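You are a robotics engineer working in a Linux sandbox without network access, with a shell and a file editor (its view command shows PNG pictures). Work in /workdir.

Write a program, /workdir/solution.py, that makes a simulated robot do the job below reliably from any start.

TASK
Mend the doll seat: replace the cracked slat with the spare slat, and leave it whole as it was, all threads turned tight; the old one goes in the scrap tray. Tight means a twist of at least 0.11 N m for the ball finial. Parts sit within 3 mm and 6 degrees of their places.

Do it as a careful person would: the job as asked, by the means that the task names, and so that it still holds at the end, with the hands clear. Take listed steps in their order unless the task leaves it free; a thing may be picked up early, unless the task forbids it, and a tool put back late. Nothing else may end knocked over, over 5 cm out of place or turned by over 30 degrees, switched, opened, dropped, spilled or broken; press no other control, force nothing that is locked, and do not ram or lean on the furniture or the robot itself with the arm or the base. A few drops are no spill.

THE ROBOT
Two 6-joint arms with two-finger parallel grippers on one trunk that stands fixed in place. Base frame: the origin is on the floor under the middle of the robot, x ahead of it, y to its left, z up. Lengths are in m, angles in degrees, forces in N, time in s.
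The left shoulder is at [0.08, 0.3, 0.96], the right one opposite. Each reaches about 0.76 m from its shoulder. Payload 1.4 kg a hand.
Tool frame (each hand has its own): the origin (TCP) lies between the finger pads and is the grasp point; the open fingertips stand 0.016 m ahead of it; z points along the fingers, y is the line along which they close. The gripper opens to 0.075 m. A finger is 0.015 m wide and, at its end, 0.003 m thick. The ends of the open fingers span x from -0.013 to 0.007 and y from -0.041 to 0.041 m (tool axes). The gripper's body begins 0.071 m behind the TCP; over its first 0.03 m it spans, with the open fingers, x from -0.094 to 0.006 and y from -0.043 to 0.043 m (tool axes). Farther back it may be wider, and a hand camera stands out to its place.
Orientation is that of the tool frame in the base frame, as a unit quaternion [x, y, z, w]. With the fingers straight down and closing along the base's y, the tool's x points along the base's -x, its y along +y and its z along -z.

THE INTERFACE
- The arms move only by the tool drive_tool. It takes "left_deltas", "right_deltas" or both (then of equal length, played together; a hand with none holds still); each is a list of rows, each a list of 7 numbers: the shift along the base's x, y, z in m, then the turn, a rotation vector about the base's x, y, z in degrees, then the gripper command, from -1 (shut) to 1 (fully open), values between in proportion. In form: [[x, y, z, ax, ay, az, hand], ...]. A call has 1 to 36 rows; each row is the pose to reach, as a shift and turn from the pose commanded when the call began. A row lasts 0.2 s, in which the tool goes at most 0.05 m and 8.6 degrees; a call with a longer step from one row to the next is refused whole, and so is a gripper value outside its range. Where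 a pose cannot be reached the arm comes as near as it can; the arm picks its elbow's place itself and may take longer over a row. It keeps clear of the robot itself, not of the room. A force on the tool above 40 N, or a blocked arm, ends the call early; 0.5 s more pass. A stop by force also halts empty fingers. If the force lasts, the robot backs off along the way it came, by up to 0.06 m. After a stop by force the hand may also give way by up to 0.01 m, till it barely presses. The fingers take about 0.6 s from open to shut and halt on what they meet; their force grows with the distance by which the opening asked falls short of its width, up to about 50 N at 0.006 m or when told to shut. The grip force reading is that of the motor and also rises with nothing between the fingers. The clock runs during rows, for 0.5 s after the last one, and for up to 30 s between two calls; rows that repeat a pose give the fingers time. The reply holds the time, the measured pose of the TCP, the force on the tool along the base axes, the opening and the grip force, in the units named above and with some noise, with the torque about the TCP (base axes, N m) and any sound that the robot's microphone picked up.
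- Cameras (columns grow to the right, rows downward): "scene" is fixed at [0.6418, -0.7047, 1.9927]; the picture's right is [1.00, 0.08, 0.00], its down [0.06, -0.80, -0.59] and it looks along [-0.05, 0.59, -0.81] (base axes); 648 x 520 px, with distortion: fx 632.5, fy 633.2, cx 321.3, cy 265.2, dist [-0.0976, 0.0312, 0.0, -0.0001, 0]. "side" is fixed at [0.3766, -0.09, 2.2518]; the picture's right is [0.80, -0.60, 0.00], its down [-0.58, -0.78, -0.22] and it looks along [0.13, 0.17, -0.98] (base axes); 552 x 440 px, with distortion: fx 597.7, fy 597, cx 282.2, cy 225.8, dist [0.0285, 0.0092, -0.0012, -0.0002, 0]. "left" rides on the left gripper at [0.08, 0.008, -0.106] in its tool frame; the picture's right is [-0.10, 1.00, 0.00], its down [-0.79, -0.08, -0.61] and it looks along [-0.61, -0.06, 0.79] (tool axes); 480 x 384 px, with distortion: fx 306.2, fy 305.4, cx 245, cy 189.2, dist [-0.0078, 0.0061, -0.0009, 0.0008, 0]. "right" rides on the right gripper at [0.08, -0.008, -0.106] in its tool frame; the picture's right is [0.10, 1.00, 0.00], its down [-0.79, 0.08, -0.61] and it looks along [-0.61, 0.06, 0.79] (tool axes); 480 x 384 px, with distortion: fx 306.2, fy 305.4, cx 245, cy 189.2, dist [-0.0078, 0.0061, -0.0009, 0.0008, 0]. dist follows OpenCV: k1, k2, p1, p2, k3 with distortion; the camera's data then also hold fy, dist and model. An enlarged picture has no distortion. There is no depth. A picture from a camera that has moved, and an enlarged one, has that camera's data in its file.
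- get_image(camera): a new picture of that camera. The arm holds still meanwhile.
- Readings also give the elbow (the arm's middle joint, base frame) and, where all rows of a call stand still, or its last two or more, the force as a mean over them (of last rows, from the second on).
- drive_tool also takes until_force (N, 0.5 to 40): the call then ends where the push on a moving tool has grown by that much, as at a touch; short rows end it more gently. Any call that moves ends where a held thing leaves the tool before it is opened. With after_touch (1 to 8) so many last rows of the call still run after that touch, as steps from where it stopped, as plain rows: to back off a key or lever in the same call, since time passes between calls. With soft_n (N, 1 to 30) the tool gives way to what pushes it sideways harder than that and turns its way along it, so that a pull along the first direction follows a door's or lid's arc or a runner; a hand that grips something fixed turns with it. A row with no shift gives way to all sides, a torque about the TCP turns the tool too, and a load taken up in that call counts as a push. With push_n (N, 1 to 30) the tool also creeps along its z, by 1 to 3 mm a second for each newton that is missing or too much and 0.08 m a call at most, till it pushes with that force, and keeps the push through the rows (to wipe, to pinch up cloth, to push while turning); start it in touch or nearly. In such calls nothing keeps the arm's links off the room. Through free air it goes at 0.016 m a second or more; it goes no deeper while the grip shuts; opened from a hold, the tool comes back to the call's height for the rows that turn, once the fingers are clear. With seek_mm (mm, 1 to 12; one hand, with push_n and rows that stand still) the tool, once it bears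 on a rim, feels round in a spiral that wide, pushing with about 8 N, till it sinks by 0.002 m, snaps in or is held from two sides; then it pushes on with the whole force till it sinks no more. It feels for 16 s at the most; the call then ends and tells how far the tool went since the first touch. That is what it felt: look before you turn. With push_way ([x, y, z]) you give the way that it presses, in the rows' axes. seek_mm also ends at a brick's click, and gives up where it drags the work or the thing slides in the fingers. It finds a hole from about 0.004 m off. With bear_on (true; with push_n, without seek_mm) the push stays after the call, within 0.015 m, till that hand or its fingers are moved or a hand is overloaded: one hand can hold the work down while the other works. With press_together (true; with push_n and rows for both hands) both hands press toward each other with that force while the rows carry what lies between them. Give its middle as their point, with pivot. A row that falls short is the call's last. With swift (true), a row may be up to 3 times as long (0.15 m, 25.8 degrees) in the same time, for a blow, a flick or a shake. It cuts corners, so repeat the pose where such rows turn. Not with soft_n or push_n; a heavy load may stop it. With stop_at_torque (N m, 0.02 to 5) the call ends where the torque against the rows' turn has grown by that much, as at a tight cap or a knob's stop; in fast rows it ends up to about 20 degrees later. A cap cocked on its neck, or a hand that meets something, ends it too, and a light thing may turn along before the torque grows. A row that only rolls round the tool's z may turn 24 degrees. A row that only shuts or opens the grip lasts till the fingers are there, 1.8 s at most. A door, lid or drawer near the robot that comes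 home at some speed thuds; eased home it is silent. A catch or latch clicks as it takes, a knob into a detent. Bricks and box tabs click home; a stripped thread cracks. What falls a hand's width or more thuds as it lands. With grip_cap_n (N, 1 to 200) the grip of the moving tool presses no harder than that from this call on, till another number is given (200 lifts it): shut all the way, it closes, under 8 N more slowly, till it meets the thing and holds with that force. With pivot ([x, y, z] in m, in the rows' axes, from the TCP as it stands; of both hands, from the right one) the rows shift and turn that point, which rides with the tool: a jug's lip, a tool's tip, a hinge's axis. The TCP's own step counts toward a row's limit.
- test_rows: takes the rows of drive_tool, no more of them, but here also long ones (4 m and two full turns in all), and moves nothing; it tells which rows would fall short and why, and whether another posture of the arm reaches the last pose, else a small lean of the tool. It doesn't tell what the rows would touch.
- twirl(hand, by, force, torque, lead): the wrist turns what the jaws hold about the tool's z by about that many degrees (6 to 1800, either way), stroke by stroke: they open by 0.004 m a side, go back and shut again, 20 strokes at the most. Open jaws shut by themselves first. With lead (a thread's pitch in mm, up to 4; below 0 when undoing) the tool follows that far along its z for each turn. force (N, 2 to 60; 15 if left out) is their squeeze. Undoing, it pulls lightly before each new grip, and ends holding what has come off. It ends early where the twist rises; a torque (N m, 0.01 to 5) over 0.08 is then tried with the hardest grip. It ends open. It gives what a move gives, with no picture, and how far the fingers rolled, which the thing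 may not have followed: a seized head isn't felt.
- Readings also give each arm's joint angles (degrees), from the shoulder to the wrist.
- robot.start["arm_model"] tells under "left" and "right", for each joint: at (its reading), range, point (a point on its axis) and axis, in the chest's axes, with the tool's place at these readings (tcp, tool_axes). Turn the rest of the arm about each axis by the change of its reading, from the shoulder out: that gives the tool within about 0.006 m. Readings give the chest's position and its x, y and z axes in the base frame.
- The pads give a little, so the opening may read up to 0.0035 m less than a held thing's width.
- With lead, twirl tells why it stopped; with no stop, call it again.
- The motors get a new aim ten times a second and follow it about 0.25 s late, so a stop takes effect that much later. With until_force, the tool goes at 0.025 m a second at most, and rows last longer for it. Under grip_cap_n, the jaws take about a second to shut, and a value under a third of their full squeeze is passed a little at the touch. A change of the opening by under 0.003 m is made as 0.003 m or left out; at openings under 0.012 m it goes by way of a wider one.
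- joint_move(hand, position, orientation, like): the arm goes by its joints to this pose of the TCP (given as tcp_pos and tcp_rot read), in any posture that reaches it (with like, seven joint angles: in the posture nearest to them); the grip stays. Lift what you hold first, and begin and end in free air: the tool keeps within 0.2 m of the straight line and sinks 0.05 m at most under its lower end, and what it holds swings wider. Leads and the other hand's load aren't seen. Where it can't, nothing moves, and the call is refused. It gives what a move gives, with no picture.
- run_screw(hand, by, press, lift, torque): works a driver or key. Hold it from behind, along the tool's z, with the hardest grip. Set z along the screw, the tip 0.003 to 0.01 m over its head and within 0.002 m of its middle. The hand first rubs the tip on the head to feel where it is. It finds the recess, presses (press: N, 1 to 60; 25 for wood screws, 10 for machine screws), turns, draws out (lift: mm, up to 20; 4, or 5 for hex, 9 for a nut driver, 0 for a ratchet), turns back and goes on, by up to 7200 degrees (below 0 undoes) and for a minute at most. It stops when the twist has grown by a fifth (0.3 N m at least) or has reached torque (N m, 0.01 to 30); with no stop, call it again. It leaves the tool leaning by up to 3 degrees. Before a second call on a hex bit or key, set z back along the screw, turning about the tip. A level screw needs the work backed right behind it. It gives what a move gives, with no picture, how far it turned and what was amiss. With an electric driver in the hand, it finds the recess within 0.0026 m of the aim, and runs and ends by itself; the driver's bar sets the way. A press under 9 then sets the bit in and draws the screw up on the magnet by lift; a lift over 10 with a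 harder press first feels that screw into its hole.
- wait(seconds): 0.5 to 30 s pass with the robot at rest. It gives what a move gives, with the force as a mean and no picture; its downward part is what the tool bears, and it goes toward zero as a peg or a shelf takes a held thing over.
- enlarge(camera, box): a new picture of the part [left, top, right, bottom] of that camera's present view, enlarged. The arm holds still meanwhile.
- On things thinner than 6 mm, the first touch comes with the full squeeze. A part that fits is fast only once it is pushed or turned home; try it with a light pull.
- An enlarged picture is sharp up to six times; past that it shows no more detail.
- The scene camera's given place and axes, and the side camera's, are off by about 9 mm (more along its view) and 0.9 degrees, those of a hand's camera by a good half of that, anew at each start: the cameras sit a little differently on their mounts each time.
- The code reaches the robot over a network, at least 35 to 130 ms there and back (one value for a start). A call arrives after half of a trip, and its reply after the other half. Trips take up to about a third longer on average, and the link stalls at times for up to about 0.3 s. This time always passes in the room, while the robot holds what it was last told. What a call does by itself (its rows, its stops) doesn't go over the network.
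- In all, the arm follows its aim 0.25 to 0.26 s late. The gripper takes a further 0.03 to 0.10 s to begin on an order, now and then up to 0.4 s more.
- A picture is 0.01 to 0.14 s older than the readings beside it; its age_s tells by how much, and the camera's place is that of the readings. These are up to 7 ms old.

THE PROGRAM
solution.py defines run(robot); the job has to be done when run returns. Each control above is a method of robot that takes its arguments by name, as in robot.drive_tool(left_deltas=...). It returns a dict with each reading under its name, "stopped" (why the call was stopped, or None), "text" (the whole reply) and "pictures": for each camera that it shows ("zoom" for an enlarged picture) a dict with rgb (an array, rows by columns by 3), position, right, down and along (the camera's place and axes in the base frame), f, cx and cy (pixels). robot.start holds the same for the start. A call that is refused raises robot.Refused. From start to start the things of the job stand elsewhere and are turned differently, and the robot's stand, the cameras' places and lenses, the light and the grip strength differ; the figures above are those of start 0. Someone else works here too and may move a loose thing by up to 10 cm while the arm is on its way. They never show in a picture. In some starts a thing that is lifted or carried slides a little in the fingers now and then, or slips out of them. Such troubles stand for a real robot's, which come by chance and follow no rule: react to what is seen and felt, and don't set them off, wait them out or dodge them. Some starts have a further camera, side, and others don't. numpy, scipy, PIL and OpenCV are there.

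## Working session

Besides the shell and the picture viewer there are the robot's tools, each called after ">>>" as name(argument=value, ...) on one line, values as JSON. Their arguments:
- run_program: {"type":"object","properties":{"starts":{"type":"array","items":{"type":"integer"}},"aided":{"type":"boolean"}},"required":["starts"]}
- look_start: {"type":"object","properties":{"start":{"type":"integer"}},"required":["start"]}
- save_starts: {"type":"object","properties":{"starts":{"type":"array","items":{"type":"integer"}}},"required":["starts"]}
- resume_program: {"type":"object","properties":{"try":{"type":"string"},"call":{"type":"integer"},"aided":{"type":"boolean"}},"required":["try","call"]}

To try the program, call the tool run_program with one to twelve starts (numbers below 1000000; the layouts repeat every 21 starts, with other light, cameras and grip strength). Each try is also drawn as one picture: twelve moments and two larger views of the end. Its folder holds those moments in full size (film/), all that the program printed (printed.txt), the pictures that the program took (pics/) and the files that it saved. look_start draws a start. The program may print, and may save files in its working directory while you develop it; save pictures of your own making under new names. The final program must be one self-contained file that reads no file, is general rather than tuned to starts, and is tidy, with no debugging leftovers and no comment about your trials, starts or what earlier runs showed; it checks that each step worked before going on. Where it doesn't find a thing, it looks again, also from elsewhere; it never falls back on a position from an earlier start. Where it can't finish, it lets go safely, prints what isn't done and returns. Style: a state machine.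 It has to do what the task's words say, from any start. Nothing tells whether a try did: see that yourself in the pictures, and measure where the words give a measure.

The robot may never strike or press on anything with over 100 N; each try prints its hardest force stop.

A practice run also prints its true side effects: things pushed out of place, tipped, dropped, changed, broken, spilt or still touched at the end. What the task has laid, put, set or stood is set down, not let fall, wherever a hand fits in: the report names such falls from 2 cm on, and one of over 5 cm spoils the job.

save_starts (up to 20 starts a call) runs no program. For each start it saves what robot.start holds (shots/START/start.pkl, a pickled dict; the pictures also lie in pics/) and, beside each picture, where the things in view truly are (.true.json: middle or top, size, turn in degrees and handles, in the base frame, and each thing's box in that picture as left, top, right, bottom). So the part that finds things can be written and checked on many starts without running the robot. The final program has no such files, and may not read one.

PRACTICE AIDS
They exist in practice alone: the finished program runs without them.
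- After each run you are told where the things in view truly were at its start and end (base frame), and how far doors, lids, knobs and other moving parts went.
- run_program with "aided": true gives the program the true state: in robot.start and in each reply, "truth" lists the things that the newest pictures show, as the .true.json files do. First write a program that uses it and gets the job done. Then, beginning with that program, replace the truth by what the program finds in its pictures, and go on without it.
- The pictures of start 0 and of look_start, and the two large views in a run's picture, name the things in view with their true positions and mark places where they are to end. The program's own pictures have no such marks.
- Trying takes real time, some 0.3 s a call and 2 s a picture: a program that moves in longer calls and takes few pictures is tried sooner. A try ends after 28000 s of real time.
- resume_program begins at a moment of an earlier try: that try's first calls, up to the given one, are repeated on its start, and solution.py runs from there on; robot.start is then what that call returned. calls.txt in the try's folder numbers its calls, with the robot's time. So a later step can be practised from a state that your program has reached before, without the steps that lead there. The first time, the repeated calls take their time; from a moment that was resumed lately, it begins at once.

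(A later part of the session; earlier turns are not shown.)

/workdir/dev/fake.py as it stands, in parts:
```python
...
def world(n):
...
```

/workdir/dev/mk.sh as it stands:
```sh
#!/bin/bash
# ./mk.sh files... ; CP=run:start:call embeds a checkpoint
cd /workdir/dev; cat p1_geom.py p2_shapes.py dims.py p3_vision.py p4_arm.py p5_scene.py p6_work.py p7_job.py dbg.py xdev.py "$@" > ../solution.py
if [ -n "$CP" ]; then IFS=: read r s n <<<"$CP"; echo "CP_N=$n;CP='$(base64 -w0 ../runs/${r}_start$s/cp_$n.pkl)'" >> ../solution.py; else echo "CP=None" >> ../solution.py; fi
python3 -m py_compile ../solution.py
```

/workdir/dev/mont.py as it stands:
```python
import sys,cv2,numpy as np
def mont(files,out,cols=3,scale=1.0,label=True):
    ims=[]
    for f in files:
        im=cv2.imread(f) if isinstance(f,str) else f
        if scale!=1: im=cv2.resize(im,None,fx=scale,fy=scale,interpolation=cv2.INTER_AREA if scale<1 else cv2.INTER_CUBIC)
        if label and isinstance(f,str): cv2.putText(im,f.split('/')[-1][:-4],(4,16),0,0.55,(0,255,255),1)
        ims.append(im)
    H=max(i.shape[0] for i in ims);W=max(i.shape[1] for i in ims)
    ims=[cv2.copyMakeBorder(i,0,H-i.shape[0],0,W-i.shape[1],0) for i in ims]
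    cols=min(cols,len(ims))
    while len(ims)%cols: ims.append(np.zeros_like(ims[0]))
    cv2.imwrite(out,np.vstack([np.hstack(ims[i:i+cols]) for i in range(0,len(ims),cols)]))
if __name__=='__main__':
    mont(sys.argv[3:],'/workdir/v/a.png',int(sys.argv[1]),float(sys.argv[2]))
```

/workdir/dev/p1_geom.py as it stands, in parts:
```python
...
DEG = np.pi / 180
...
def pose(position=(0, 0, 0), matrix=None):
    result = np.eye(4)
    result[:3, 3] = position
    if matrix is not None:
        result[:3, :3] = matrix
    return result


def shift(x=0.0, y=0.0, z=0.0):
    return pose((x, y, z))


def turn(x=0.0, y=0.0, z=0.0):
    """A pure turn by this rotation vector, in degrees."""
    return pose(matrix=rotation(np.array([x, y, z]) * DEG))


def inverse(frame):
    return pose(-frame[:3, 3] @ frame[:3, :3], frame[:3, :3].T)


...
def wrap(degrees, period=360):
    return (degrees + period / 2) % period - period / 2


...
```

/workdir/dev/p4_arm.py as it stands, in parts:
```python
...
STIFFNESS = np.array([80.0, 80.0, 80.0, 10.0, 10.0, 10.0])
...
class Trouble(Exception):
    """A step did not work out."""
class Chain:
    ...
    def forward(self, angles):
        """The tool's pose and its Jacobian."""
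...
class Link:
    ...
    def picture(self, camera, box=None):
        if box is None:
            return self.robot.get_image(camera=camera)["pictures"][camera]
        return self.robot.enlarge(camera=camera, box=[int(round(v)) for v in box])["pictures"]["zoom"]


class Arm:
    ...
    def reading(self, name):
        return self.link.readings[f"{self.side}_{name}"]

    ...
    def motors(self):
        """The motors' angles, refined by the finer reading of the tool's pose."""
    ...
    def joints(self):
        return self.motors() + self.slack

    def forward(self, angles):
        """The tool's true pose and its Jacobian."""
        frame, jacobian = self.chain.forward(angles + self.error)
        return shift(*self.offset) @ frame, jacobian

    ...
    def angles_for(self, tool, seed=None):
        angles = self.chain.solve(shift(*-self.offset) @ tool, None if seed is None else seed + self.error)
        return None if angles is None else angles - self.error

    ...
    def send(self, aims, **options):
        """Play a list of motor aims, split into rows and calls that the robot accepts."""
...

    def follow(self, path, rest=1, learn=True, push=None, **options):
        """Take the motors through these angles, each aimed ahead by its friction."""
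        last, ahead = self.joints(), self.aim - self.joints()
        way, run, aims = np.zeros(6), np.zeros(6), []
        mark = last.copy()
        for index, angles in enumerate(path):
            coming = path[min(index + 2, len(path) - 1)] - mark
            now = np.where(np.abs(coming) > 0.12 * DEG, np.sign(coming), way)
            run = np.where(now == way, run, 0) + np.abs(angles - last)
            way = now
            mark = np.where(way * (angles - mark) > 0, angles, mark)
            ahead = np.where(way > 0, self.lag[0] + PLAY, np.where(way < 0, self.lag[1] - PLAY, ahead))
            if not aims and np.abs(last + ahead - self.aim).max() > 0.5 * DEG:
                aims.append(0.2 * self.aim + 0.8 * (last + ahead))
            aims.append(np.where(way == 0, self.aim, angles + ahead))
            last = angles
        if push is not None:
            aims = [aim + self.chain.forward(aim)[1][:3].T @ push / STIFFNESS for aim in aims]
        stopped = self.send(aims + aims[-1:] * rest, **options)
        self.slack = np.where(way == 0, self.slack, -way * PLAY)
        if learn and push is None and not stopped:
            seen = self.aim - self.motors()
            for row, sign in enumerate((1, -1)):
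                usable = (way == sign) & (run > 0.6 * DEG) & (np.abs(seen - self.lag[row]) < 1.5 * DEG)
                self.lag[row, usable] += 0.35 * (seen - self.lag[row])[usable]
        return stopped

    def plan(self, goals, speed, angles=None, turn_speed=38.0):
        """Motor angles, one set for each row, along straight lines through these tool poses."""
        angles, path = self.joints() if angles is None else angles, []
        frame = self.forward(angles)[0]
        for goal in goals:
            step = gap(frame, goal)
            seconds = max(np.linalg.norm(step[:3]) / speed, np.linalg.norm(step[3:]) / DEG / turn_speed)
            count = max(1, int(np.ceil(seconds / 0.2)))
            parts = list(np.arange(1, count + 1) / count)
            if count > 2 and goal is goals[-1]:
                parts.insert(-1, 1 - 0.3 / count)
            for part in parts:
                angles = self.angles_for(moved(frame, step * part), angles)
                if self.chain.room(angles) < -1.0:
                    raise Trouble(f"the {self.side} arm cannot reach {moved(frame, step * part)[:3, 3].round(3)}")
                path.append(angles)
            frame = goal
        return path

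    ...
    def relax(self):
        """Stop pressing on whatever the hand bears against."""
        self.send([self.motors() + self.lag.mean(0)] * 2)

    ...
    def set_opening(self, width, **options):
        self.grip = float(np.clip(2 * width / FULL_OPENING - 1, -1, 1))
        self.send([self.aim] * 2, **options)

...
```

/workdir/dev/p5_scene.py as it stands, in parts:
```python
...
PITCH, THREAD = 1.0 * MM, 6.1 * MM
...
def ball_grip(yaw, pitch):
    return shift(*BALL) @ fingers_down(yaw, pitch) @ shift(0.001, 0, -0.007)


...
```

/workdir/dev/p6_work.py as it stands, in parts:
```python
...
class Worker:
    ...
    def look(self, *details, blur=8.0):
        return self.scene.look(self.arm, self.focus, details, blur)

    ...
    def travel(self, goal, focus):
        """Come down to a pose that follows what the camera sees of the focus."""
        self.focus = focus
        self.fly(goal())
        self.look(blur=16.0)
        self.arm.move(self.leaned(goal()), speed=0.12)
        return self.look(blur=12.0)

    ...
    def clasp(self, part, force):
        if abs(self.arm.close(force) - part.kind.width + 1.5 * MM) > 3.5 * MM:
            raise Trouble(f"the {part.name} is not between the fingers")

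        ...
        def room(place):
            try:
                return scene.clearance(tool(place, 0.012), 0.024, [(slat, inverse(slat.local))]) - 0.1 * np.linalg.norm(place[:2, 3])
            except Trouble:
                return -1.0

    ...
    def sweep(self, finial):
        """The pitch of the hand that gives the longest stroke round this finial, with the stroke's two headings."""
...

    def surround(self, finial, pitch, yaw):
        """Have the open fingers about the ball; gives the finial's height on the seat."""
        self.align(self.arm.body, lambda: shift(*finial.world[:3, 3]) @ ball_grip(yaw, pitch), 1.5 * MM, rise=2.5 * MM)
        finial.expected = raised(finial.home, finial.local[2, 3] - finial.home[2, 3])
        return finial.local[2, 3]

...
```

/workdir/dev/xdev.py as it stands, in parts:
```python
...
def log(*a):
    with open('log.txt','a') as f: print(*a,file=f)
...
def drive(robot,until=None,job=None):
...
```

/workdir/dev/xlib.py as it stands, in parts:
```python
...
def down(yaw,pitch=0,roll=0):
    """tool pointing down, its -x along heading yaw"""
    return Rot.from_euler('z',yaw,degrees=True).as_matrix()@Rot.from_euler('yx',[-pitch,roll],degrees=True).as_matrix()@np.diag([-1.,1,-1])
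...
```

>>> run_program(starts=[3,8,11,17], aided=true)

```text
start 3: the program ran to its end; ended at 242 s after 220 calls; force stops 0; side effects: none; picture: runs/020_start3/film.png
truly, at the start (base frame, m): doll seat frame middle [0.446, 0.089, 0.815], turned -19.0 degrees; spare slat middle [0.291, 0.289, 0.746], turned -40.0 degrees; back slat middle [0.465, 0.145, 0.835], turned -19.0 degrees; back slat middle [0.465, 0.145, 0.869], turned -19.0 degrees; top rail middle [0.465, 0.145, 0.903], turned -19.0 degrees; ball finial middle [0.396, 0.168, 0.916], turned -19.0 degrees; ball finial middle [0.533, 0.122, 0.916], turned -19.0 degrees; cracked slat middle [0.465, 0.145, 0.801], turned -19.0 degrees; scrap top [0.737, -0.176, 0.724], turned -66.0 degrees; slat stand middle [0.311, 0.312, 0.73], turned -40.0 degrees; scrap tray middle [0.737, -0.176, 0.737], turned -66.0 degrees
truly, at the end (base frame, m): doll seat frame middle [0.426, 0.129, 0.815], turned -65.0 degrees; spare slat middle [0.291, 0.289, 0.746], turned -40.0 degrees; back slat middle [0.48, 0.154, 0.835], turned -65.0 degrees; back slat middle [0.48, 0.154, 0.869], turned -65.0 degrees; top rail middle [0.48, 0.154, 0.903], turned -65.0 degrees; ball finial middle [0.449, 0.22, 0.916], turned -77.0 degrees; ball finial middle [0.51, 0.089, 0.916], turned -71.0 degrees; cracked slat middle [0.48, 0.154, 0.801], turned -65.0 degrees; scrap top [0.737, -0.176, 0.724], turned -66.0 degrees; slat stand middle [0.311, 0.312, 0.73], turned -40.0 degrees; scrap tray middle [0.737, -0.176, 0.737], turned -66.0 degrees
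[ WARN:0@102.553] global loadsave.cpp:1063 imwrite_ Unsupported depth image for selected encoder is fallbacked to CV_8U.
EXC Missing('the seat is not where it was')

start 8: the program ran to its end; ended at 243 s after 227 calls; force stops 0; side effects: none; picture: runs/020_start8/film.png
truly, at the start (base frame, m): doll seat frame middle [0.371, 0.044, 0.815], turned -8.0 degrees; spare slat middle [0.217, 0.318, 0.746], turned -47.0 degrees; back slat middle [0.379, 0.103, 0.835], turned -8.0 degrees; back slat middle [0.379, 0.103, 0.869], turned -8.0 degrees; top rail middle [0.379, 0.103, 0.903], turned -8.0 degrees; ball finial middle [0.308, 0.113, 0.916], turned -8.0 degrees; ball finial middle [0.451, 0.092, 0.916], turned -8.0 degrees; cracked slat middle [0.379, 0.103, 0.801], turned -8.0 degrees; scrap top [0.601, -0.12, 0.724], turned -50.0 degrees; slat stand middle [0.239, 0.339, 0.73], turned -47.0 degrees; scrap tray middle [0.601, -0.12, 0.737], turned -50.0 degrees
truly, at the end (base frame, m): doll seat frame middle [0.353, 0.079, 0.815], turned -43.0 degrees; spare slat middle [0.217, 0.318, 0.746], turned -47.0 degrees; back slat middle [0.393, 0.122, 0.835], turned -43.0 degrees; back slat middle [0.393, 0.122, 0.869], turned -43.0 degrees; top rail middle [0.393, 0.122, 0.903], turned -43.0 degrees; ball finial middle [0.34, 0.171, 0.916], turned -52.0 degrees; ball finial middle [0.446, 0.073, 0.916], turned -48.0 degrees; cracked slat middle [0.393, 0.122, 0.801], turned -43.0 degrees; scrap top [0.601, -0.12, 0.724], turned -50.0 degrees; scrap tray middle [0.601, -0.12, 0.737], turned -50.0 degrees; slat stand middle [0.239, 0.339, 0.73], turned -47.0 degrees; doll seat leaflet middle [0.822, 0.017, 0.853], turned -55.0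 degrees
[ WARN:0@101.712] global loadsave.cpp:1063 imwrite_ Unsupported depth image for selected encoder is fallbacked to CV_8U.
EXC Missing('the seat is not where it was')

start 11: the program ran to its end; ended at 218 s after 217 calls; force stops 0; side effects: none; picture: runs/020_start11/film.png
truly, at the start (base frame, m): doll seat frame middle [0.436, 0.141, 0.815], turned -60.0 degrees; spare slat middle [0.209, 0.38, 0.746], turned -54.0 degrees; back slat middle [0.487, 0.171, 0.835], turned -60.0 degrees; back slat middle [0.487, 0.171, 0.869], turned -60.0 degrees; top rail middle [0.487, 0.171, 0.903], turned -60.0 degrees; ball finial middle [0.451, 0.233, 0.916], turned -60.0 degrees; ball finial middle [0.524, 0.109, 0.916], turned -60.0 degrees; cracked slat middle [0.487, 0.171, 0.801], turned -60.0 degrees; scrap top [0.664, -0.035, 0.724], turned -7.0 degrees; slat stand middle [0.233, 0.398, 0.73], turned -54.0 degrees; scrap tray middle [0.664, -0.035, 0.737], turned -7.0 degrees
truly, at the end (base frame, m): doll seat frame middle [0.442, 0.169, 0.815], turned -80.0 degrees; back slat middle [0.5, 0.179, 0.835], turned -80.0 degrees; back slat middle [0.501, 0.179, 0.869], turned -80.0 degrees; top rail middle [0.5, 0.179, 0.903], turned -80.0 degrees; ball finial middle [0.487, 0.25, 0.916], turned -101.0 degrees; ball finial middle [0.513, 0.108, 0.916], turned -90.0 degrees; cracked slat middle [0.5, 0.179, 0.801], turned -80.0 degrees; scrap top [0.664, -0.035, 0.724], turned -7.0 degrees; scrap tray middle [0.664, -0.035, 0.737], turned -7.0 degrees; doll seat leaflet middle [0.857, 0.144, 0.853], turned -50.0 degrees
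[ WARN:0@102.974] global loadsave.cpp:1063 imwrite_ Unsupported depth image for selected encoder is fallbacked to CV_8U.

start 17: the program ran to its end; ended at 214 s after 212 calls; force stops 0; side effects: none; picture: runs/020_start17/film.png
truly, at the start (base frame, m): doll seat frame middle [0.468, 0.306, 0.815], turned -86.0 degrees; spare slat middle [0.21, 0.453, 0.746], turned -46.0 degrees; back slat middle [0.527, 0.311, 0.835], turned -86.0 degrees; back slat middle [0.527, 0.311, 0.869], turned -86.0 degrees; top rail middle [0.527, 0.311, 0.903], turned -86.0 degrees; ball finial middle [0.521, 0.382, 0.916], turned -86.0 degrees; ball finial middle [0.532, 0.239, 0.916], turned -86.0 degrees; cracked slat middle [0.527, 0.311, 0.801], turned -86.0 degrees; scrap top [0.654, 0.015, 0.724], turned -67.0 degrees; slat stand middle [0.231, 0.474, 0.73], turned -46.0 degrees; scrap tray middle [0.654, 0.015, 0.737], turned -67.0 degrees
truly, at the end (base frame, m): doll seat frame middle [0.467, 0.327, 0.815], turned -110.0 degrees; spare slat middle [0.21, 0.453, 0.746], turned -46.0 degrees; back slat middle [0.522, 0.307, 0.835], turned -110.0 degrees; back slat middle [0.522, 0.307, 0.869], turned -110.0 degrees; top rail middle [0.522, 0.307, 0.903], turned -110.0 degrees; ball finial middle [0.547, 0.374, 0.916], turned -149.0 degrees; ball finial middle [0.497, 0.239, 0.916], turned -119.0 degrees; cracked slat middle [0.522, 0.307, 0.801], turned -110.0 degrees; scrap top [0.654, 0.015, 0.724], turned -67.0 degrees; scrap tray middle [0.654, 0.015, 0.737], turned -67.0 degrees; slat stand middle [0.231, 0.474, 0.73], turned -46.0 degrees; doll seat leaflet middle [0.909, 0.218, 0.853], turned -45.0 degrees
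[ WARN:0@100.588] global loadsave.cpp:1063 imwrite_ Unsupported depth image for selected encoder is fallbacked to CV_8U.
```

```bash
cd /workdir/runs; cat > ../dev/t22.py <<'EOF'
import sys,re,ast
for d in sys.argv[1:]:
    L=open(d+'/log.txt').read().split('\n');print('#',d);row=[]
    for i,l in enumerate(L):
        if re.match(r'\d+ (calib|find|adjust|crack)',l) or l.startswith('FINIAL'):
            if row: print(' '.join(row));row=[]
            print(l[:110])
        m=re.match(r'(start|undo \S+|do \S+|relaxed|open) M \[(.*?)\] F \[(.*?)\] lag \[(.*?)\]',l)
        if m:
            T=ast.literal_eval('['+L[i+1].split('truth')[1].strip().replace(') (','),(')+']') if 'truth' in L[i+1] else []
            fr=[t[4] for t in T if t[0].startswith('doll')];fi=[t[4] for t in T if t[0].startswith('ball')]
            row.append(f"{m[1].replace('undo ','u').replace('do ','d').replace('.0','')}:{float(m[2].split(',')[2]):.2f}/{fr[0] if fr else 0:.0f}/{','.join(f'{x-fr[0]:.0f}' for x in fi) if fr else ''}")
        if 'REPLY' in l: row.append(l[9:90])
    print(' '.join(row))
EOF
python3 ../dev/t22.py 020_start*; cd ../dev; python3 mont.py 4 0.8 ../runs/020_start*/crack.png
```

```text
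# 020_start11
36 calibrate True [ 78.69   8.95 -99.05]
36 calibrate True [  80.86    0.04 -104.41]
36 find slat stand 80 89 1
36 find seat 93 107 4
36 find scrap tray 101 132 2
36 adjust 17 18.5
36 adjust 17 19.5
36 find spare slat 43 45 1
61 crack [1.086116075515747, 0.046673670411109924, 0.05114399641752243]
FINIAL first finial 0 -95.80711229491607 74.19288770508393
start:-0.11/-59/0,0 u4:-0.20/-59/3,0 u8:-0.13/-59/7,0 u12:-0.11/-59/11,0 u16:-0.09/-59/15,0 u20:-0.13/-59/19,0 u24:-0.12/-59/23,0 u28:-0.10/-59/26,0 u32:-0.07/-59/31,0 u36:-0.13/-59/35,0 u40:-0.08/-59/38,0 d36:0.13/-60/37,0 d32:0.16/-60/34,0 d28:0.12/-60/30,0 d24:0.10/-60/26,0 d20:0.11/-60/22,0 d16:0.12/-60/17,0 d12:0.16/-60/14,0 d8:0.12/-60/10,0 d4:0.18/-60/6,0 d0:0.23/-60/3,0 d-4:0.21/-60/1,0 d-8:0.27/-60/-2,0 d-12:0.22/-60/-4,0 d-16:0.22/-60/-4,0 d-20:0.23/-60/-4,0 d-24:0.16/-60/-4,0 d-28:0.19/-60/-6,0 d-32:0.25/-60/-10,0 d-36:0.22/-60/-14,0 d-40:0.23/-60/-17,0 d-44:0.27/-60/-21,0 d-48:0.24/-62/-22,0 relaxed:-0.02/-62/-22,0 open:-0.01/-62/-22,0
FINIAL second finial 30 -89.72317586045733 40.276824139542676
start:-0.25/-62/-22,0 u4:-0.19/-59/-22,0 u8:-0.26/-59/-22,3 u12:-0.24/-59/-22,7 u16:-0.19/-58/-22,8 u20:-0.19/-58/-22,10 u24:-0.15/-58/-22,13 u28:-0.13/-58/-21,17 u32:-0.15/-58/-21,21 u36:-0.14/-58/-21,24 u40:-0.13/-58/-21,28 d36:0.19/-57/-22,23 d32:0.16/-57/-22,19 d28:0.17/-57/-22,15 d24:0.17/-57/-22,11 d20:0.15/-58/-21,9 d16:0.26/-58/-21,5 d12:0.27/-58/-21,1 d8:0.30/-58/-21,-2 d4:0.40/-58/-22,-6 d0:0.32/-61/-22,-6 d-4:0.37/-63/-22,-8 d-800000000000004:0.27/-63/-22,-9 d-1200000000000004:0.32/-63/-22,-9 d-1600000000000004:0.25/-63/-22,-9 d-2000000000000004:0.19/-63/-22,-9 d-2400000000000004:0.27/-63/-22,-9 d-2800000000000004:0.35/-63/-22,-10 d-32:0.30/-66/-22,-10 d-36:0.35/-69/-22,-10 d-40:0.32/-73/-22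,-10 d-44:0.32/-76/-22,-10 d-48:0.30/-80/-21,-10 relaxed:0.05/-80/-21,-10 open:0.02/-80/-21,-10
# 020_start17
37 calibrate True [  88.31    8.11 -113.47]
37 calibrate True [  81.39  -11.61 -113.25]
37 find slat stand 108 119 5
37 find seat 154 164 3
37 find scrap tray 89 126 2
37 adjust 16 12.0
37 adjust 16 12.5
37 find spare slat 48 48 1
60 crack [0.961674690246582, 0.04634886980056763, 0.041063930839300156]
FINIAL first finial 10 -74.08991139190091 95.91008860809909
start:-0.15/-86/0,0 u4:-0.18/-86/3,0 u8:-0.15/-86/8,0 u12:-0.16/-86/12,0 u16:-0.12/-86/15,0 u20:-0.16/-86/19,0 u24:-0.10/-86/23,0 u28:-0.14/-86/27,0 u32:-0.12/-86/31,0 u36:-0.11/-86/35,0 u40:-0.09/-86/39,0 d36:0.10/-86/35,0 d32:0.12/-86/27,0 d28:0.17/-86/24,0 d24:0.18/-85/19,0 d20:0.14/-85/14,0 d16:0.12/-85/10,0 d12:0.16/-85/7,0 d8:0.11/-85/2,0 d4:0.20/-85/-1,0 d0:0.18/-84/-6,0 d-4:0.21/-84/-10,0 d-8:0.25/-84/-13,0 d-12:0.22/-84/-16,0 d-16:0.21/-85/-19,0 d-20:0.19/-86/-22,0 d-24:0.22/-86/-26,0 d-28:0.27/-88/-28,0 d-32:0.23/-89/-30,0 d-36:0.25/-91/-32,0 d-40:0.29/-93/-34,0 d-44:0.24/-95/-36,0 d-48:0.28/-96/-38,0 relaxed:-0.01/-96/-39,0 open:-0.04/-96/-39,0
FINIAL second finial 10 -92.00327300317959 77.99672699682041
start:-0.12/-96/-39,0 u4:-0.19/-96/-39,3 u8:-0.13/-96/-39,7 u12:-0.12/-96/-39,11 u16:-0.13/-96/-38,15 u20:-0.13/-96/-38,20 u24:-0.15/-96/-39,24 u28:-0.16/-96/-38,27 u32:-0.15/-96/-38,32 u36:-0.17/-96/-38,36 u40:-0.12/-96/-38,39 d36:0.09/-96/-38,35 d32:0.11/-96/-38,31 d28:0.12/-96/-38,27 d24:0.13/-96/-38,23 d20:0.09/-96/-38,19 d16:0.12/-96/-38,15 d12:0.13/-96/-38,11 d8:0.13/-96/-38,7 d4:0.18/-96/-38,4 d0:0.24/-96/-38,0 d-4:0.20/-96/-38,-1 d-8:0.24/-96/-38,-2 d-12:0.21/-96/-38,-2 d-16:0.22/-96/-39,-4 d-20:0.26/-96/-39,-5 d-24:0.25/-99/-39,-5 d-28:0.32/-100/-39,-6 d-32:0.32/-102/-39,-7 d-36:0.30/-105/-39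,-8 d-40:0.33/-107/-38,-7 d-44:0.26/-110/-39,-8 d-48:0.31/-110/-39,-9 relaxed:-0.01/-110/-39,-9 open:0.01/-110/-39,-9
# 020_start3
38 calibrate True [ 74.65   6.83 -99.07]
38 calibrate True [  75.46   -6.26 -111.34]
38 find slat stand 104 104 4
38 find seat 125 130 3
38 find scrap tray 63 80 1
38 adjust 17 20.9
38 adjust 18 22.4
38 find spare slat 31 31 2
64 crack [1.1823581457138062, 0.064591184258461, 0.06556817889213562]
FINIAL first finial 0 -105.91773164385222 64.08226835614778
start:0.00/-19/0,0 u4:-0.20/-19/1,0 u8:-0.19/-19/4,0 u12:-0.13/-19/9,0 u16:-0.14/-18/12,0 u20:-0.12/-18/15,0 u24:-0.12/-18/19,0 u28:-0.18/-18/23,0 u32:-0.11/-18/27,0 u36:-0.12/-19/32,0 u40:-0.10/-19/36,0 d36:0.10/-19/33,0 d32:0.12/-19/28,0 d28:0.13/-19/24,0 d24:0.10/-19/20,0 d20:0.14/-19/16,0 d16:0.15/-19/12,0 d12:0.14/-19/9,0 d8:0.19/-19/5,0 d4:0.23/-19/2,0 d0:0.26/-19/-2,0 d-4:0.31/-19/-4,0 d-8:0.33/-19/-6,0 d-12:0.34/-20/-8,0 d-16:0.38/-20/-9,0 d-20:0.32/-23/-10,0 d-24:0.21/-28/-10,0 d-28:0.34/-28/-10,0 d-32:0.35/-28/-11,0 d-36:0.25/-31/-11,0 d-40:0.23/-35/-11,0 d-44:0.28/-35/-11,0 d-48:0.23/-35/-11,0 relaxed:-0.01/-35/-12,0 open:-0.04/-35/-12,0
FINIAL second finial 30 -88.24016472476906 41.75983527523094
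start:-0.27/-35/-12,0 u4:-0.24/-35/-12,4 u8:-0.19/-35/-11,8 u12:-0.20/-35/-11,12 u16:-0.16/-35/-11,16 u20:-0.20/-34/-12,19 u24:-0.12/-34/-12,23 u28:-0.15/-34/-12,27 u32:-0.14/-34/-12,31 u36:-0.12/-34/-12,35 u40:-0.14/-34/-12,39 d36:0.20/-34/-12,34 d32:0.18/-34/-12,30 d28:0.14/-34/-12,26 d24:0.14/-34/-12,22 d20:0.16/-34/-12,18 d16:0.16/-34/-12,14 d12:0.18/-34/-12,10 d8:0.22/-34/-12,6 d4:0.24/-34/-12,3 d0:0.29/-34/-12,-1 d-4:0.30/-34/-12,-3 d-8:0.24/-34/-12,-3 d-12:0.31/-36/-12,-3 d-16:0.22/-39/-12,-4 d-20:0.23/-43/-12,-4 d-24:0.31/-46/-12,-4 d-28:0.30/-50/-11,-4 d-32:0.21/-53/-12,-5 d-36:0.33/-57/-12,-5 d-40:0.24/-61/-11,-5 d-44:0.29/-64/-12,-6 d-48:0.32/-65/-12,-6 relaxed:0.05/-65/-12,-7
# 020_start8
38 calibrate True [  79.18    4.96 -107.29]
38 calibrate True [ 75.71  -8.99 -95.54]
38 find slat stand 79 90 4
38 find seat 174 182 3
38 find scrap tray 115 168 0
38 adjust 12 9.3
38 adjust 12 10.0
38 find spare slat 29 29 1
62 crack [1.1702942848205566, 0.0755770355463028, 0.07447629421949387]
FINIAL first finial 0 -121.44014975369048 48.55985024630952
start:-0.15/-8/0,0 u4:-0.18/-8/2,0 u8:-0.14/-8/5,0 u12:-0.16/-8/9,0 u16:-0.12/-8/13,0 u20:-0.15/-8/17,0 u24:-0.13/-8/21,0 u28:-0.11/-8/25,0 u32:-0.13/-8/29,0 u36:-0.13/-8/32,0 u40:-0.13/-8/36,0 d36:0.08/-8/33,0 d32:0.11/-8/29,0 d28:0.12/-8/25,0 d24:0.06/-8/21,0 d20:0.08/-8/17,0 d16:0.13/-8/13,0 d12:0.13/-8/9,0 d8:0.12/-8/5,0 d4:0.19/-8/2,0 d0:0.23/-8/-2,0 d-4:0.31/-8/-4,0 d-8:0.26/-8/-7,0 d-12:0.26/-8/-8,0 d-16:0.24/-8/-8,0 d-20:0.22/-8/-8,0 d-24:0.15/-8/-8,0 d-28:0.13/-8/-8,0 d-32:0.22/-8/-8,0 d-36:0.22/-9/-8,0 d-40:0.24/-12/-9,0 d-44:0.25/-13/-9,0 d-48:0.16/-13/-9,0 relaxed:0.00/-13/-9,0 open:-0.03/-13/-9,0
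FINIAL second finial 10 -108.02120257841206 51.97879742158794
start:-0.18/-13/-9,0 u4:-0.20/-13/-9,4 u8:-0.13/-13/-9,8 u12:-0.13/-13/-9,12 u16:-0.14/-13/-9,16 u20:-0.10/-13/-9,20 u24:-0.04/-13/-9,24 u28:-0.13/-13/-9,28 u32:-0.09/-13/-9,32 u36:-0.09/-13/-9,37 u40:-0.06/-13/-9,41 d36:0.12/-13/-9,38 d32:0.13/-13/-9,34 d28:0.13/-13/-9,30 d24:0.14/-13/-9,26 d20:0.09/-14/-9,23 d16:0.13/-14/-9,19 d12:0.18/-14/-9,15 d8:0.14/-14/-9,12 d4:0.15/-14/-9,8 d0:0.14/-14/-9,4 d-4:0.17/-14/-9,4 d-8:0.22/-14/-9,2 d-12:0.23/-15/-9,0 d-16:0.25/-17/-9,-1 d-20:0.25/-19/-9,-3 d-24:0.25/-22/-9,-3 d-28:0.25/-25/-9,-4 d-32:0.25/-28/-9,-4 d-36:0.24/-32/-9,-4 d-40:0.22/-35/-9,-5 d-44:0.28/-39/-9,-4 d-48:0.18/-42/-9,-5 relaxed:0.01/-43/-9,-5
```

View /workdir/v/a.png

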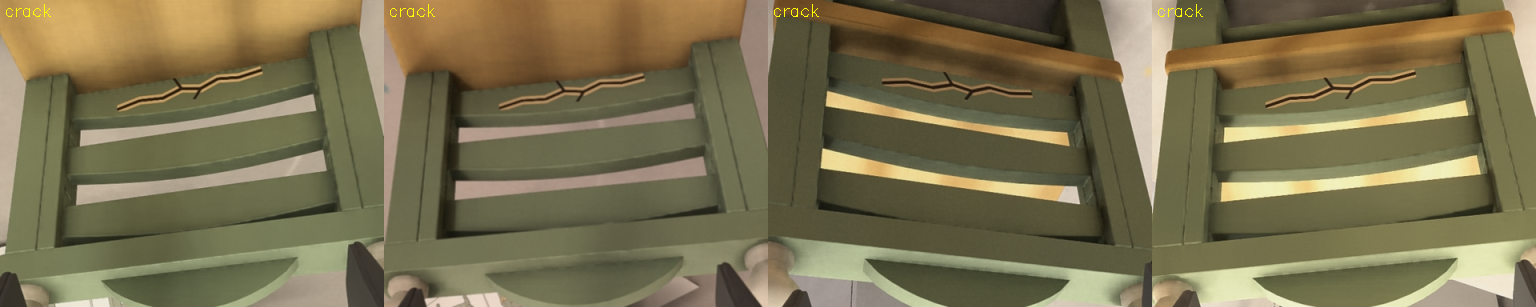

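```bash
cd /workdir/runs; for s in 17 11 3; do echo "# $s"; grep -A1 -E "^(start|undo|do|relaxed)" 020_start$s/log.txt | grep -v "^--" | paste - - | sed -n '1,4p;11,12p;17,34p' | sed -E "s/ op .*truth//; s/\('(doll se|ball fi)', //g; s/\)//g; s/ +/ /g; s/, /,/g" | cut -c1-175; done; grep -h REPLY 020_start*/log.txt | cut -c1-150 | head
```

```text
# 17
start M [-0.05,-0.08,-0.15] F [0.2,0.9,5.8] lag [ 0.32 1.55 2.35 2.59 -1. 1.47] 468,306,815,-86.0,0 521,382,916,-86.0,0 532,238,916,-86.0,0
undo 4.0 M [-0.28,-0.1,-0.18] F [-13.0,0.3,7.1] lag [0.34 4.41 1.26 1.45 0.49 1.78] 468,306,815,-86.0,0 521,382,916,-83.0,0 532,239,916,-86.0,0
undo 8.0 M [-0.08,-0.01,-0.15] F [10.9,1.8,9.9] lag [-0.34 0.84 3.48 2. 0.58 1.26] 468,306,815,-86.0,0 521,382,916,-78.0,0 532,238,916,-86.0,0
undo 12.0 M [-0.16,-0.08,-0.16] F [8.2,1.1,12.1] lag [-0.3 2.15 3.32 1.53 0.65 0.97] 468,306,815,-86.0,0 521,382,916,-74.0,0 532,239,916,-86.0,0
undo 40.0 M [-0.22,-0.17,-0.09] F [-2.4,0.0,1.4] lag [-0.19 1.54 0.33 3.04 0.97 0.62] 468,306,815,-86.0,0 521,382,916,-47.0,0 532,238,916,-86.0,0
do 36.0 M [0.06,0.22,0.1] F [-4.7,-0.4,13.1] lag [ 0.01 5.11 2.18 -0.44 -0.58 -1. ] 468,306,815,-86.0,0 521,382,916,-51.0,0 532,238,916,-86.0,0
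do 16.0 M [0.05,-0.04,0.12] F [-7.4,-0.5,-0.2] lag [ 0.61 1.39 -0.14 2.93 -1.08 -1.27] 466,306,815,-85.0,0 519,382,916,-75.0,0 531,239,916,-85.0,0
do 12.0 M [-0.01,-0.13,0.16] F [-11.9,-1.0,1.1] lag [ 0.59 1.41 -0.21 2.82 -1.24 -1.38] 466,306,815,-85.0,0 518,383,916,-78.0,0 531,239,916,-85.0,0
do 8.0 M [0.05,-0.12,0.11] F [-11.3,-1.1,0.3] lag [ 0.54 1.37 -0.15 2.72 -1.37 -1.19] 466,305,815,-85.0,0 518,383,916,-83.0,0 531,239,916,-85.0,0
do 4.0 M [0.0,-0.05,0.2] F [-3.0,0.4,1.5] lag [ 0.57 1.26 -0.07 3.61 -1.44 -1.41] 465,305,815,-85.0,0 517,383,916,-86.0,0 531,239,916,-85.0,0
do 0.0 M [0.01,-0.19,0.18] F [-6.2,0.9,1.0] lag [ 0.59 1.27 -0.18 3.73 -1.44 -1.23] 462,304,815,-84.0,0 514,382,916,-90.0,0 528,239,916,-84.0,0
do -4.0 M [0.12,0.05,0.21] F [-9.0,-0.5,0.0] lag [ 0.53 1.41 0.02 -0.37 -1.51 -1.22] 460,303,815,-84.0,0 511,381,916,-94.0,0 526,238,916,-84.0,0
do -8.0 M [0.09,-0.05,0.25] F [-9.2,-0.8,-0.5] lag [ 0.49 1.37 0.02 -0.29 -1.67 -1.43] 460,303,815,-84.0,0 511,381,916,-97.0,0 526,238,916,-84.0,0
do -12.0 M [0.13,-0.08,0.22] F [-9.9,-1.0,-0.5] lag [ 0.53 1.32 0.1 -0.25 -1.49 -1.35] 460,304,815,-84.0,0 511,381,916,-100.0,0 525,238,916,-84.0,0
do -16.0 M [0.14,0.08,0.21] F [-4.5,-0.3,0.6] lag [ 0.48 1.31 0.17 -0.21 -1.68 -1.51] 460,304,815,-85.0,0 512,381,916,-104.0,0 525,238,916,-85.0,0
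do -20.0 M [0.18,-0.08,0.19] F [-10.8,-0.8,-0.3] lag [ 0.53 1.33 0.08 -0.12 -1.51 -1.27] 459,305,815,-86.0,0 512,381,916,-108.0,0 523,237,916,-86.0,0
do -24.0 M [0.17,-0.12,0.22] F [-5.6,-0.7,0.5] lag [ 0.48 1.3 0.16 -0.06 -1.7 -1.49] 458,305,815,-86.0,0 512,381,916,-112.0,0 521,237,916,-86.0,0
do -28.0 M [0.07,-0.07,0.27] F [-3.7,-0.2,2.5] lag [ 0.5 1.28 0.17 0.02 -1.68 -1.58] 457,307,815,-88.0,0 513,381,916,-116.0,0 519,237,916,-88.0,0
do -32.0 M [0.21,-0.13,0.23] F [-4.8,0.2,0.1] lag [ 0.52 1.32 0.11 0.13 -1.69 -1.71] 455,308,815,-89.0,0 513,381,916,-119.0,0 515,237,916,-89.0,0
do -36.0 M [0.19,-0.15,0.25] F [-15.3,-2.0,-0.3] lag [ 0.45 0.98 0.64 -0.06 -1.62 -1.67] 454,310,815,-91.0,0 514,380,916,-123.0,0 511,237,916,-91.0,0
do -40.0 M [0.14,-0.1,0.29] F [-11.1,-1.3,0.7] lag [ 0.41 0.96 0.69 0.06 -1.73 -1.94] 452,312,815,-93.0,0 515,380,916,-127.0,0 507,237,916,-93.0,0
do -44.0 M [0.2,-0.06,0.24] F [-13.1,-1.6,-0.9] lag [ 0.4 0.95 0.73 0.08 -1.72 -1.91] 450,314,815,-95.0,0 515,380,916,-131.0,0 502,237,916,-95.0,0
do -48.0 M [0.18,-0.04,0.28] F [-2.4,0.1,2.2] lag [ 0.38 0.95 0.82 0.2 -1.84 -2.21] 449,315,815,-96.0,0 515,380,916,-134.0,0 500,237,916,-96.0,0
relaxed M [0.1,-0.15,-0.01] F [-2.7,0.5,-0.2] lag [ 0.09 -0.35 0.17 -0.38 -0.1 0.28] 449,315,815,-96.0,0 515,380,916,-135.0,0 500,237,916,-96.0,0
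# 11
start M [0.16,0.09,-0.11] F [10.3,-2.4,13.8] lag [-0.44 1.58 2.9 -4.16 -1.13 1.2 ] 436,141,815,-59.0,0 450,233,916,-59.0,0 523,109,916,-59.0,0
undo 4.0 M [0.11,0.04,-0.2] F [9.1,-1.8,16.4] lag [-0.3 2.83 2.63 -4.96 -0.66 1.76] 436,141,815,-59.0,0 450,233,916,-56.0,0 524,109,916,-59.0,0
undo 8.0 M [-0.13,-0.25,-0.13] F [-12.5,1.9,7.6] lag [-0.22 4.53 -0.06 -2.39 1.26 1.46] 436,141,815,-59.0,0 450,233,916,-52.0,0 524,109,916,-59.0,0
undo 12.0 M [-0.14,-0.13,-0.11] F [2.4,-1.2,8.8] lag [-0.22 1.67 1.63 -4.5 1.44 1.43] 436,141,815,-59.0,0 451,233,916,-48.0,0 524,109,916,-59.0,0
undo 40.0 M [0.05,-0.09,-0.08] F [9.5,-0.9,13.8] lag [-0.35 1.74 2.57 -3.7 0.5 1.6 ] 436,141,815,-59.0,0 450,233,916,-21.0,0 524,109,916,-59.0,0
do 36.0 M [0.03,0.05,0.13] F [0.2,0.4,16.8] lag [ 0.58 4.93 2.47 -3.61 1.04 -0.89] 436,140,815,-60.0,0 451,232,916,-23.0,0 524,108,916,-60.0,0
do 16.0 M [-0.15,-0.14,0.12] F [-10.6,2.1,8.7] lag [ 0.52 3.91 1.29 -2.71 1.34 -0.78] 436,140,815,-60.0,0 451,232,916,-43.0,0 524,108,916,-60.0,0
do 12.0 M [-0.16,0.13,0.16] F [10.9,-0.7,14.6] lag [ 0.51 1.86 2.59 -4.07 1.13 -1.14] 436,140,815,-60.0,0 451,232,916,-46.0,0 524,108,916,-60.0,0
do 8.0 M [-0.2,-0.12,0.12] F [-11.3,2.8,8.8] lag [ 0.36 3.87 1.05 -2.47 0.65 -1.21] 436,140,815,-60.0,0 451,232,916,-50.0,0 524,108,916,-60.0,0
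do 4.0 M [-0.02,0.12,0.18] F [12.3,-2.6,13.6] lag [ 0.38 1.59 2.6 -1.5 0.27 -1.38] 436,140,815,-60.0,0 451,232,916,-54.0,0 524,108,916,-60.0,0
do 0.0 M [0.03,-0.16,0.23] F [-12.1,2.2,7.9] lag [ 0.43 3.73 1.34 -2.74 -0.05 -1.61] 436,140,815,-60.0,0 451,232,916,-57.0,0 524,108,916,-60.0,0
do -4.0 M [-0.05,0.13,0.21] F [11.6,-2.4,13.4] lag [ 0.46 1.29 3. -4.27 0.28 -1.89] 436,140,815,-60.0,0 451,232,916,-59.0,0 524,108,916,-60.0,0
do -8.0 M [0.03,0.05,0.27] F [11.7,-1.7,13.3] lag [ 0.45 1.32 2.58 -1.31 -0.43 -2.06] 436,140,815,-60.0,0 451,232,916,-62.0,0 524,108,916,-60.0,0
do -12.0 M [-0.06,0.04,0.22] F [11.3,-1.8,12.9] lag [ 0.39 1.8 2.89 -0.79 0. -1.72] 436,140,815,-60.0,0 451,232,916,-64.0,0 524,108,916,-60.0,0
do -16.0 M [-0.09,-0.12,0.22] F [-11.6,3.3,7.5] lag [ 0.32 3.87 0.51 -1.85 -0.17 -1.64] 436,140,815,-60.0,0 451,232,916,-64.0,0 524,108,916,-60.0,0
do -20.0 M [-0.07,-0.07,0.23] F [6.5,-0.5,8.7] lag [ 0.29 0.9 2.59 -1.18 -0.33 -1.54] 436,140,815,-60.0,0 451,232,916,-64.0,0 524,108,916,-60.0,0
do -24.0 M [0.03,-0.08,0.16] F [9.3,-2.3,9.6] lag [ 0.31 0.61 2.82 -1.24 -0.41 -1.53] 436,140,815,-60.0,0 451,232,916,-64.0,0 524,108,916,-60.0,0
do -28.0 M [-0.08,-0.13,0.19] F [10.4,-2.1,10.3] lag [ 0.29 0.56 2.79 -1.15 -0.57 -1.56] 436,140,815,-60.0,0 451,232,916,-66.0,0 524,108,916,-60.0,0
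do -32.0 M [-0.07,0.03,0.25] F [12.0,-2.0,9.9] lag [ 0.28 0.89 2.32 -0.59 -0.74 -1.9 ] 436,140,815,-60.0,0 451,232,916,-70.0,0 524,108,916,-60.0,0
do -36.0 M [-0.03,-0.01,0.22] F [11.1,-2.1,10.9] lag [ 0.25 0.88 2.28 -0.44 -0.9 -1.62] 436,140,815,-60.0,0 451,232,916,-74.0,0 524,108,916,-60.0,0
do -40.0 M [-0.03,-0.17,0.23] F [9.2,-2.6,10.4] lag [ 0.27 0.79 2.44 -0.42 -1.04 -2.03] 435,140,815,-60.0,0 451,232,916,-77.0,0 522,107,916,-60.0,0
do -44.0 M [0.08,-0.16,0.27] F [6.6,-1.9,7.4] lag [ 0.24 1.22 1.79 0.19 -1.13 -1.94] 435,140,815,-60.0,0 451,232,916,-81.0,0 522,107,916,-60.0,0
do -48.0 M [0.1,-0.17,0.24] F [-6.9,2.5,-0.1] lag [ 0.36 0.69 0.23 0.4 -1.15 -1.63] 434,142,815,-62.0,0 452,233,916,-84.0,0 519,105,916,-62.0,0
relaxed M [0.02,0.05,-0.02] F [-0.3,0.2,0.7] lag [ 0.03 0.08 -0.25 0.26 -0.21 -0.12] 434,142,815,-62.0,0 452,233,916,-84.0,0 519,105,916,-62.0,0
# 3
start M [-0.05,-0.15,0.0] F [-5.6,2.6,10.5] lag [ 0.07 3.98 0.29 -2.51 0.02 -0. ] 445,89,815,-19.0,0 396,168,916,-19.0,0 532,122,916,-19.0,0
undo 4.0 M [-0.01,-0.23,-0.2] F [-6.7,1.2,15.6] lag [-0.61 5.35 1.88 -4.92 0.26 1.44] 445,89,815,-19.0,0 396,168,916,-18.0,0 532,122,916,-19.0,0
undo 8.0 M [0.02,0.11,-0.19] F [8.3,-4.2,12.2] lag [-0.51 0.85 2.77 -4.01 0.72 1.61] 445,89,815,-19.0,0 396,168,916,-15.0,0 532,122,916,-19.0,0
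undo 12.0 M [0.04,0.15,-0.13] F [9.0,-4.2,10.4] lag [-0.44 1.05 2.35 -2.11 1.19 1.13] 445,89,815,-19.0,0 396,168,916,-10.0,0 532,122,916,-19.0,0
undo 40.0 M [0.01,-0.17,-0.1] F [7.0,-2.5,10.3] lag [-0.32 1.11 2.32 -1.44 0.74 1.13] 446,89,815,-19.0,0 396,168,916,17.0,0 533,122,916,-19.0,0
do 36.0 M [0.26,0.02,0.1] F [0.9,-1.5,10.8] lag [-0.03 2.48 1.7 -3.86 0.82 -1.38] 446,89,815,-19.0,0 396,168,916,14.0,0 533,122,916,-19.0,0
do 16.0 M [0.08,0.01,0.15] F [-6.9,2.2,9.0] lag [ 0.43 3.68 0.71 -2.82 0. -1.22] 446,89,815,-19.0,0 396,168,916,-7.0,0 533,122,916,-19.0,0
do 12.0 M [0.07,0.16,0.14] F [7.1,-2.5,12.6] lag [ 0.45 1.33 2.33 -4.92 0.67 -1.3 ] 446,89,815,-19.0,0 396,168,916,-10.0,0 533,122,916,-19.0,0
do 8.0 M [-0.11,-0.13,0.19] F [-8.4,4.5,8.6] lag [ 0.44 3.59 0.81 -3.02 0.91 -1.59] 446,89,815,-19.0,0 396,168,916,-14.0,0 533,122,916,-19.0,0
do 4.0 M [-0.01,0.09,0.23] F [8.2,-2.3,12.1] lag [ 0.45 1.56 2.09 -3.44 1.02 -1.71] 446,89,815,-19.0,0 396,168,916,-17.0,0 533,122,916,-19.0,0
do 0.0 M [-0.09,-0.17,0.26] F [-9.2,3.8,8.0] lag [ 0.45 3.66 0.67 -2.9 0.9 -1.99] 446,89,815,-19.0,0 396,168,916,-21.0,0 533,122,916,-19.0,0
do -4.0 M [0.12,0.12,0.31] F [7.8,-3.3,12.5] lag [ 0.52 1.4 2.37 -4.72 0.75 -2.33] 446,89,815,-19.0,0 396,168,916,-23.0,0 533,122,916,-19.0,0
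do -8.0 M [-0.05,-0.2,0.33] F [-8.5,3.5,8.9] lag [ 0.51 3.74 0.81 -3.01 0.36 -2.58] 446,89,815,-19.0,0 396,168,916,-25.0,0 533,122,916,-19.0,0
do -12.0 M [0.06,0.1,0.34] F [8.7,-3.6,12.0] lag [ 0.5 1.34 2.25 -3.48 -0.1 -2.73] 444,88,815,-20.0,0 396,168,916,-28.0,0 532,119,916,-20.0,0
do -16.0 M [-0.01,-0.14,0.38] F [-5.8,3.3,9.6] lag [ 0.44 3.56 1. -3. -0.65 -2.72] 444,88,815,-20.0,0 396,168,916,-29.0,0 532,119,916,-20.0,0
do -20.0 M [-0.09,0.1,0.32] F [8.6,-2.8,12.9] lag [ 0.41 1.18 2.4 -3.49 0.11 -2.61] 440,86,815,-23.0,0 396,168,916,-33.0,0 529,113,916,-23.0,0
do -24.0 M [0.03,0.1,0.21] F [8.6,-3.8,12.3] lag [ 0.23 1.84 2.53 -1.45 -0.16 -1.68] 432,83,815,-28.0,0 395,169,916,-38.0,0 523,102,916,-28.0,0
do -28.0 M [0.05,-0.23,0.34] F [-8.5,2.5,7.4] lag [ 0.43 3.62 0.51 -2.37 -0.82 -2.92] 432,83,815,-28.0,0 396,169,916,-38.0,0 523,101,916,-28.0,0
do -32.0 M [0.01,0.03,0.35] F [6.8,-4.0,11.9] lag [ 0.41 0.98 2.72 -4.28 -0.18 -2.71] 431,83,815,-28.0,0 396,169,916,-39.0,0 523,101,916,-28.0,0
do -36.0 M [0.01,-0.09,0.25] F [7.3,-3.0,10.0] lag [ 0.34 1.23 2.03 -1.54 -0.32 -2.05] 427,81,815,-31.0,0 395,169,916,-42.0,0 519,95,916,-31.0,0
do -40.0 M [0.01,0.05,0.23] F [6.4,-2.9,12.0] lag [ 0.2 1.82 2.14 -1.06 -0.64 -1.64] 420,80,815,-35.0,0 395,169,916,-46.0,0 513,87,916,-35.0,0
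do -44.0 M [-0.02,-0.18,0.28] F [-6.5,2.5,8.3] lag [ 0.43 3.46 0.53 -2.2 -0.76 -2.3 ] 420,80,815,-35.0,0 395,170,916,-46.0,0 514,88,916,-35.0,0
do -48.0 M [0.05,-0.02,0.23] F [7.1,-3.8,11.6] lag [ 0.27 1.21 2.07 -2.82 -0.8 -1.73] 420,80,815,-35.0,0 395,169,916,-46.0,0 513,87,916,-35.0,0
relaxed M [0.03,-0.15,-0.01] F [3.2,-2.0,0.7] lag [ 0.22 -0.21 -0.09 -0.19 -0.11 0.14] 420,80,815,-35.0,0 395,169,916,-47.0,0 513,87,916,-35.0,0
```

```bash
cd /workdir/dev; grep "## cp" ../runs/020_start{3,11,17,8}/log.txt; python3 - <<'EOF'
s=open('p4_arm.py').read()
s=s.replace("def follow(self, path, rest=1, learn=True, push=None, **options):","def follow(self, path, rest=1, **options):")
s=s.replace('''        if push is not None:
            aims = [aim + self.chain.forward(aim)[1][:3].T @ push / STIFFNESS for aim in aims]
''','')
s=s.replace("if learn and push is None and not stopped:","if not stopped:")
s=s.replace('''    def plan(self''','''    def bear(self, path, press, **options):
        """Go on from the first of these angles through the others while pressing down."""
        middle, half = self.lag.mean(0), (self.lag[0] - self.lag[1]) / 2
        aims = []
        for angles, motion in zip(path, np.gradient(path, axis=0)):
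            load = -press * self.chain.forward(angles)[1][2] / STIFFNESS
            way = np.clip(motion / (0.05 * DEG) + np.clip(load / half, -1, 1), -1, 1)
            aims.append(angles + middle + way * half + load)
        stopped = self.send(aims + aims[-1:], **options)
        if stopped:
            raise Trouble(f"the {self.side} arm was stopped: {stopped}")

    def plan(self''')
open('p4_arm.py','w').write(s)
s=open('p6_work.py').read()
s=s.replace('''    def surround(''','''    def twist(self, finial, grasp, begin, end, press):
        """Turn the gripped finial along its thread from one angle to another, counted from the grasp pose."""
        arm, axis, path = self.arm, shift(*finial.world[:3, 3]), []
        for angle in np.linspace(begin, end, int(abs(end - begin) / 7.4) + 2):
            tool = axis @ shift(z=PITCH * angle / 360) @ turn(z=angle) @ inverse(axis) @ grasp
            path.append(arm.angles_for(tool, path[-1] if path else arm.joints()))
            if arm.chain.room(path[-1]) < -1.0:
                raise Trouble(f"the {finial.name} is out of reach")
        arm.bear(np.array(path), press)

    def surround(''')
open('p6_work.py','w').write(s)
EOF
cat > e25.py <<'EOF'
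def run(robot):
    j=drive(robot,'remove')
    if j is None: return
    W=j.left;arm=W.arm;sc=j.scene;DRAW[0]=False
    def st():
        j.link.picture('left');T=j.link.robot.truth;fr=[t for t in T if 'frame' in t['name']][0];fi=min((t for t in T if 'finial' in t['name']),key=lambda t:np.linalg.norm(t['centre']-f.world[:3,3]))
        return (arm.aim-arm.motors())[5]/DEG,arm.reading('moment')[2],wrap(fi['yaw']-fr['yaw']),fr['yaw'],arm.reading('force')[2]
    try:
        f=sc.finials[0];pitch,first,last=W.sweep(f);mid=(first+last)/2;arm.set_opening(.04);log('FINIAL',f.name,pitch,first,last)
        W.travel(lambda: shift(*f.world[:3,3])@shift(z=.03)@ball_grip(mid,pitch),sc.seat)
        for press,lim in((8,.16),(0,.16),(20,.2),(0,.16),(28,.9),(8,.16)):
            W.surround(f,pitch,mid);W.clasp(f,60);G=arm.tool;y=0;R=[]
            for k in range(8):
                W.twist(f,G,y,y+3,max(press,8));y+=3;R.append(st())
            log(f'U p{press}',' '.join(f'{a:.2f}/{m:.2f}/{r:.0f}/{c:.0f}' for a,m,r,c,z in R));R=[]
            W.twist(f,G,y,y+12,press);y+=12
            for k in range(34):
                W.twist(f,G,y,y-3,press);y-=3;R.append(st())
                if k>5 and (np.mean([r[0] for r in R[1:5]])-R[-1][0])*DEG*10>lim or abs(R[-1][3]-R[0][3])>4: break
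            log(f'D p{press} Fz{np.mean([r[4] for r in R]):.0f}',' '.join(f'{a:.2f}/{m:.2f}/{r:.0f}/{c:.0f}' for a,m,r,c,z in R[1:]))
            arm.relax();arm.set_opening(.037);W.look(blur=16);log('open',st()[2:4])
    except Exception as e: log('EXC',traceback.format_exc()[-1500:]);print('EXC',repr(e)[:200])
EOF
./mk.sh e25.py
```

```text
../runs/020_start3/log.txt:## cp 0 survey  t=0.0
../runs/020_start3/log.txt:## cp 22 find_crack  t=38.1
../runs/020_start3/log.txt:## cp 26 end t=64.5
../runs/020_start11/log.txt:## cp 0 survey  t=0.0
../runs/020_start11/log.txt:## cp 22 find_crack  t=36.0
../runs/020_start11/log.txt:## cp 26 end t=61.0
../runs/020_start17/log.txt:## cp 0 survey  t=0.0
../runs/020_start17/log.txt:## cp 22 find_crack  t=37.4
../runs/020_start17/log.txt:## cp 26 end t=60.3
../runs/020_start8/log.txt:## cp 0 survey  t=0.0
../runs/020_start8/log.txt:## cp 22 find_crack  t=38.0
../runs/020_start8/log.txt:## cp 26 end t=62.5
```

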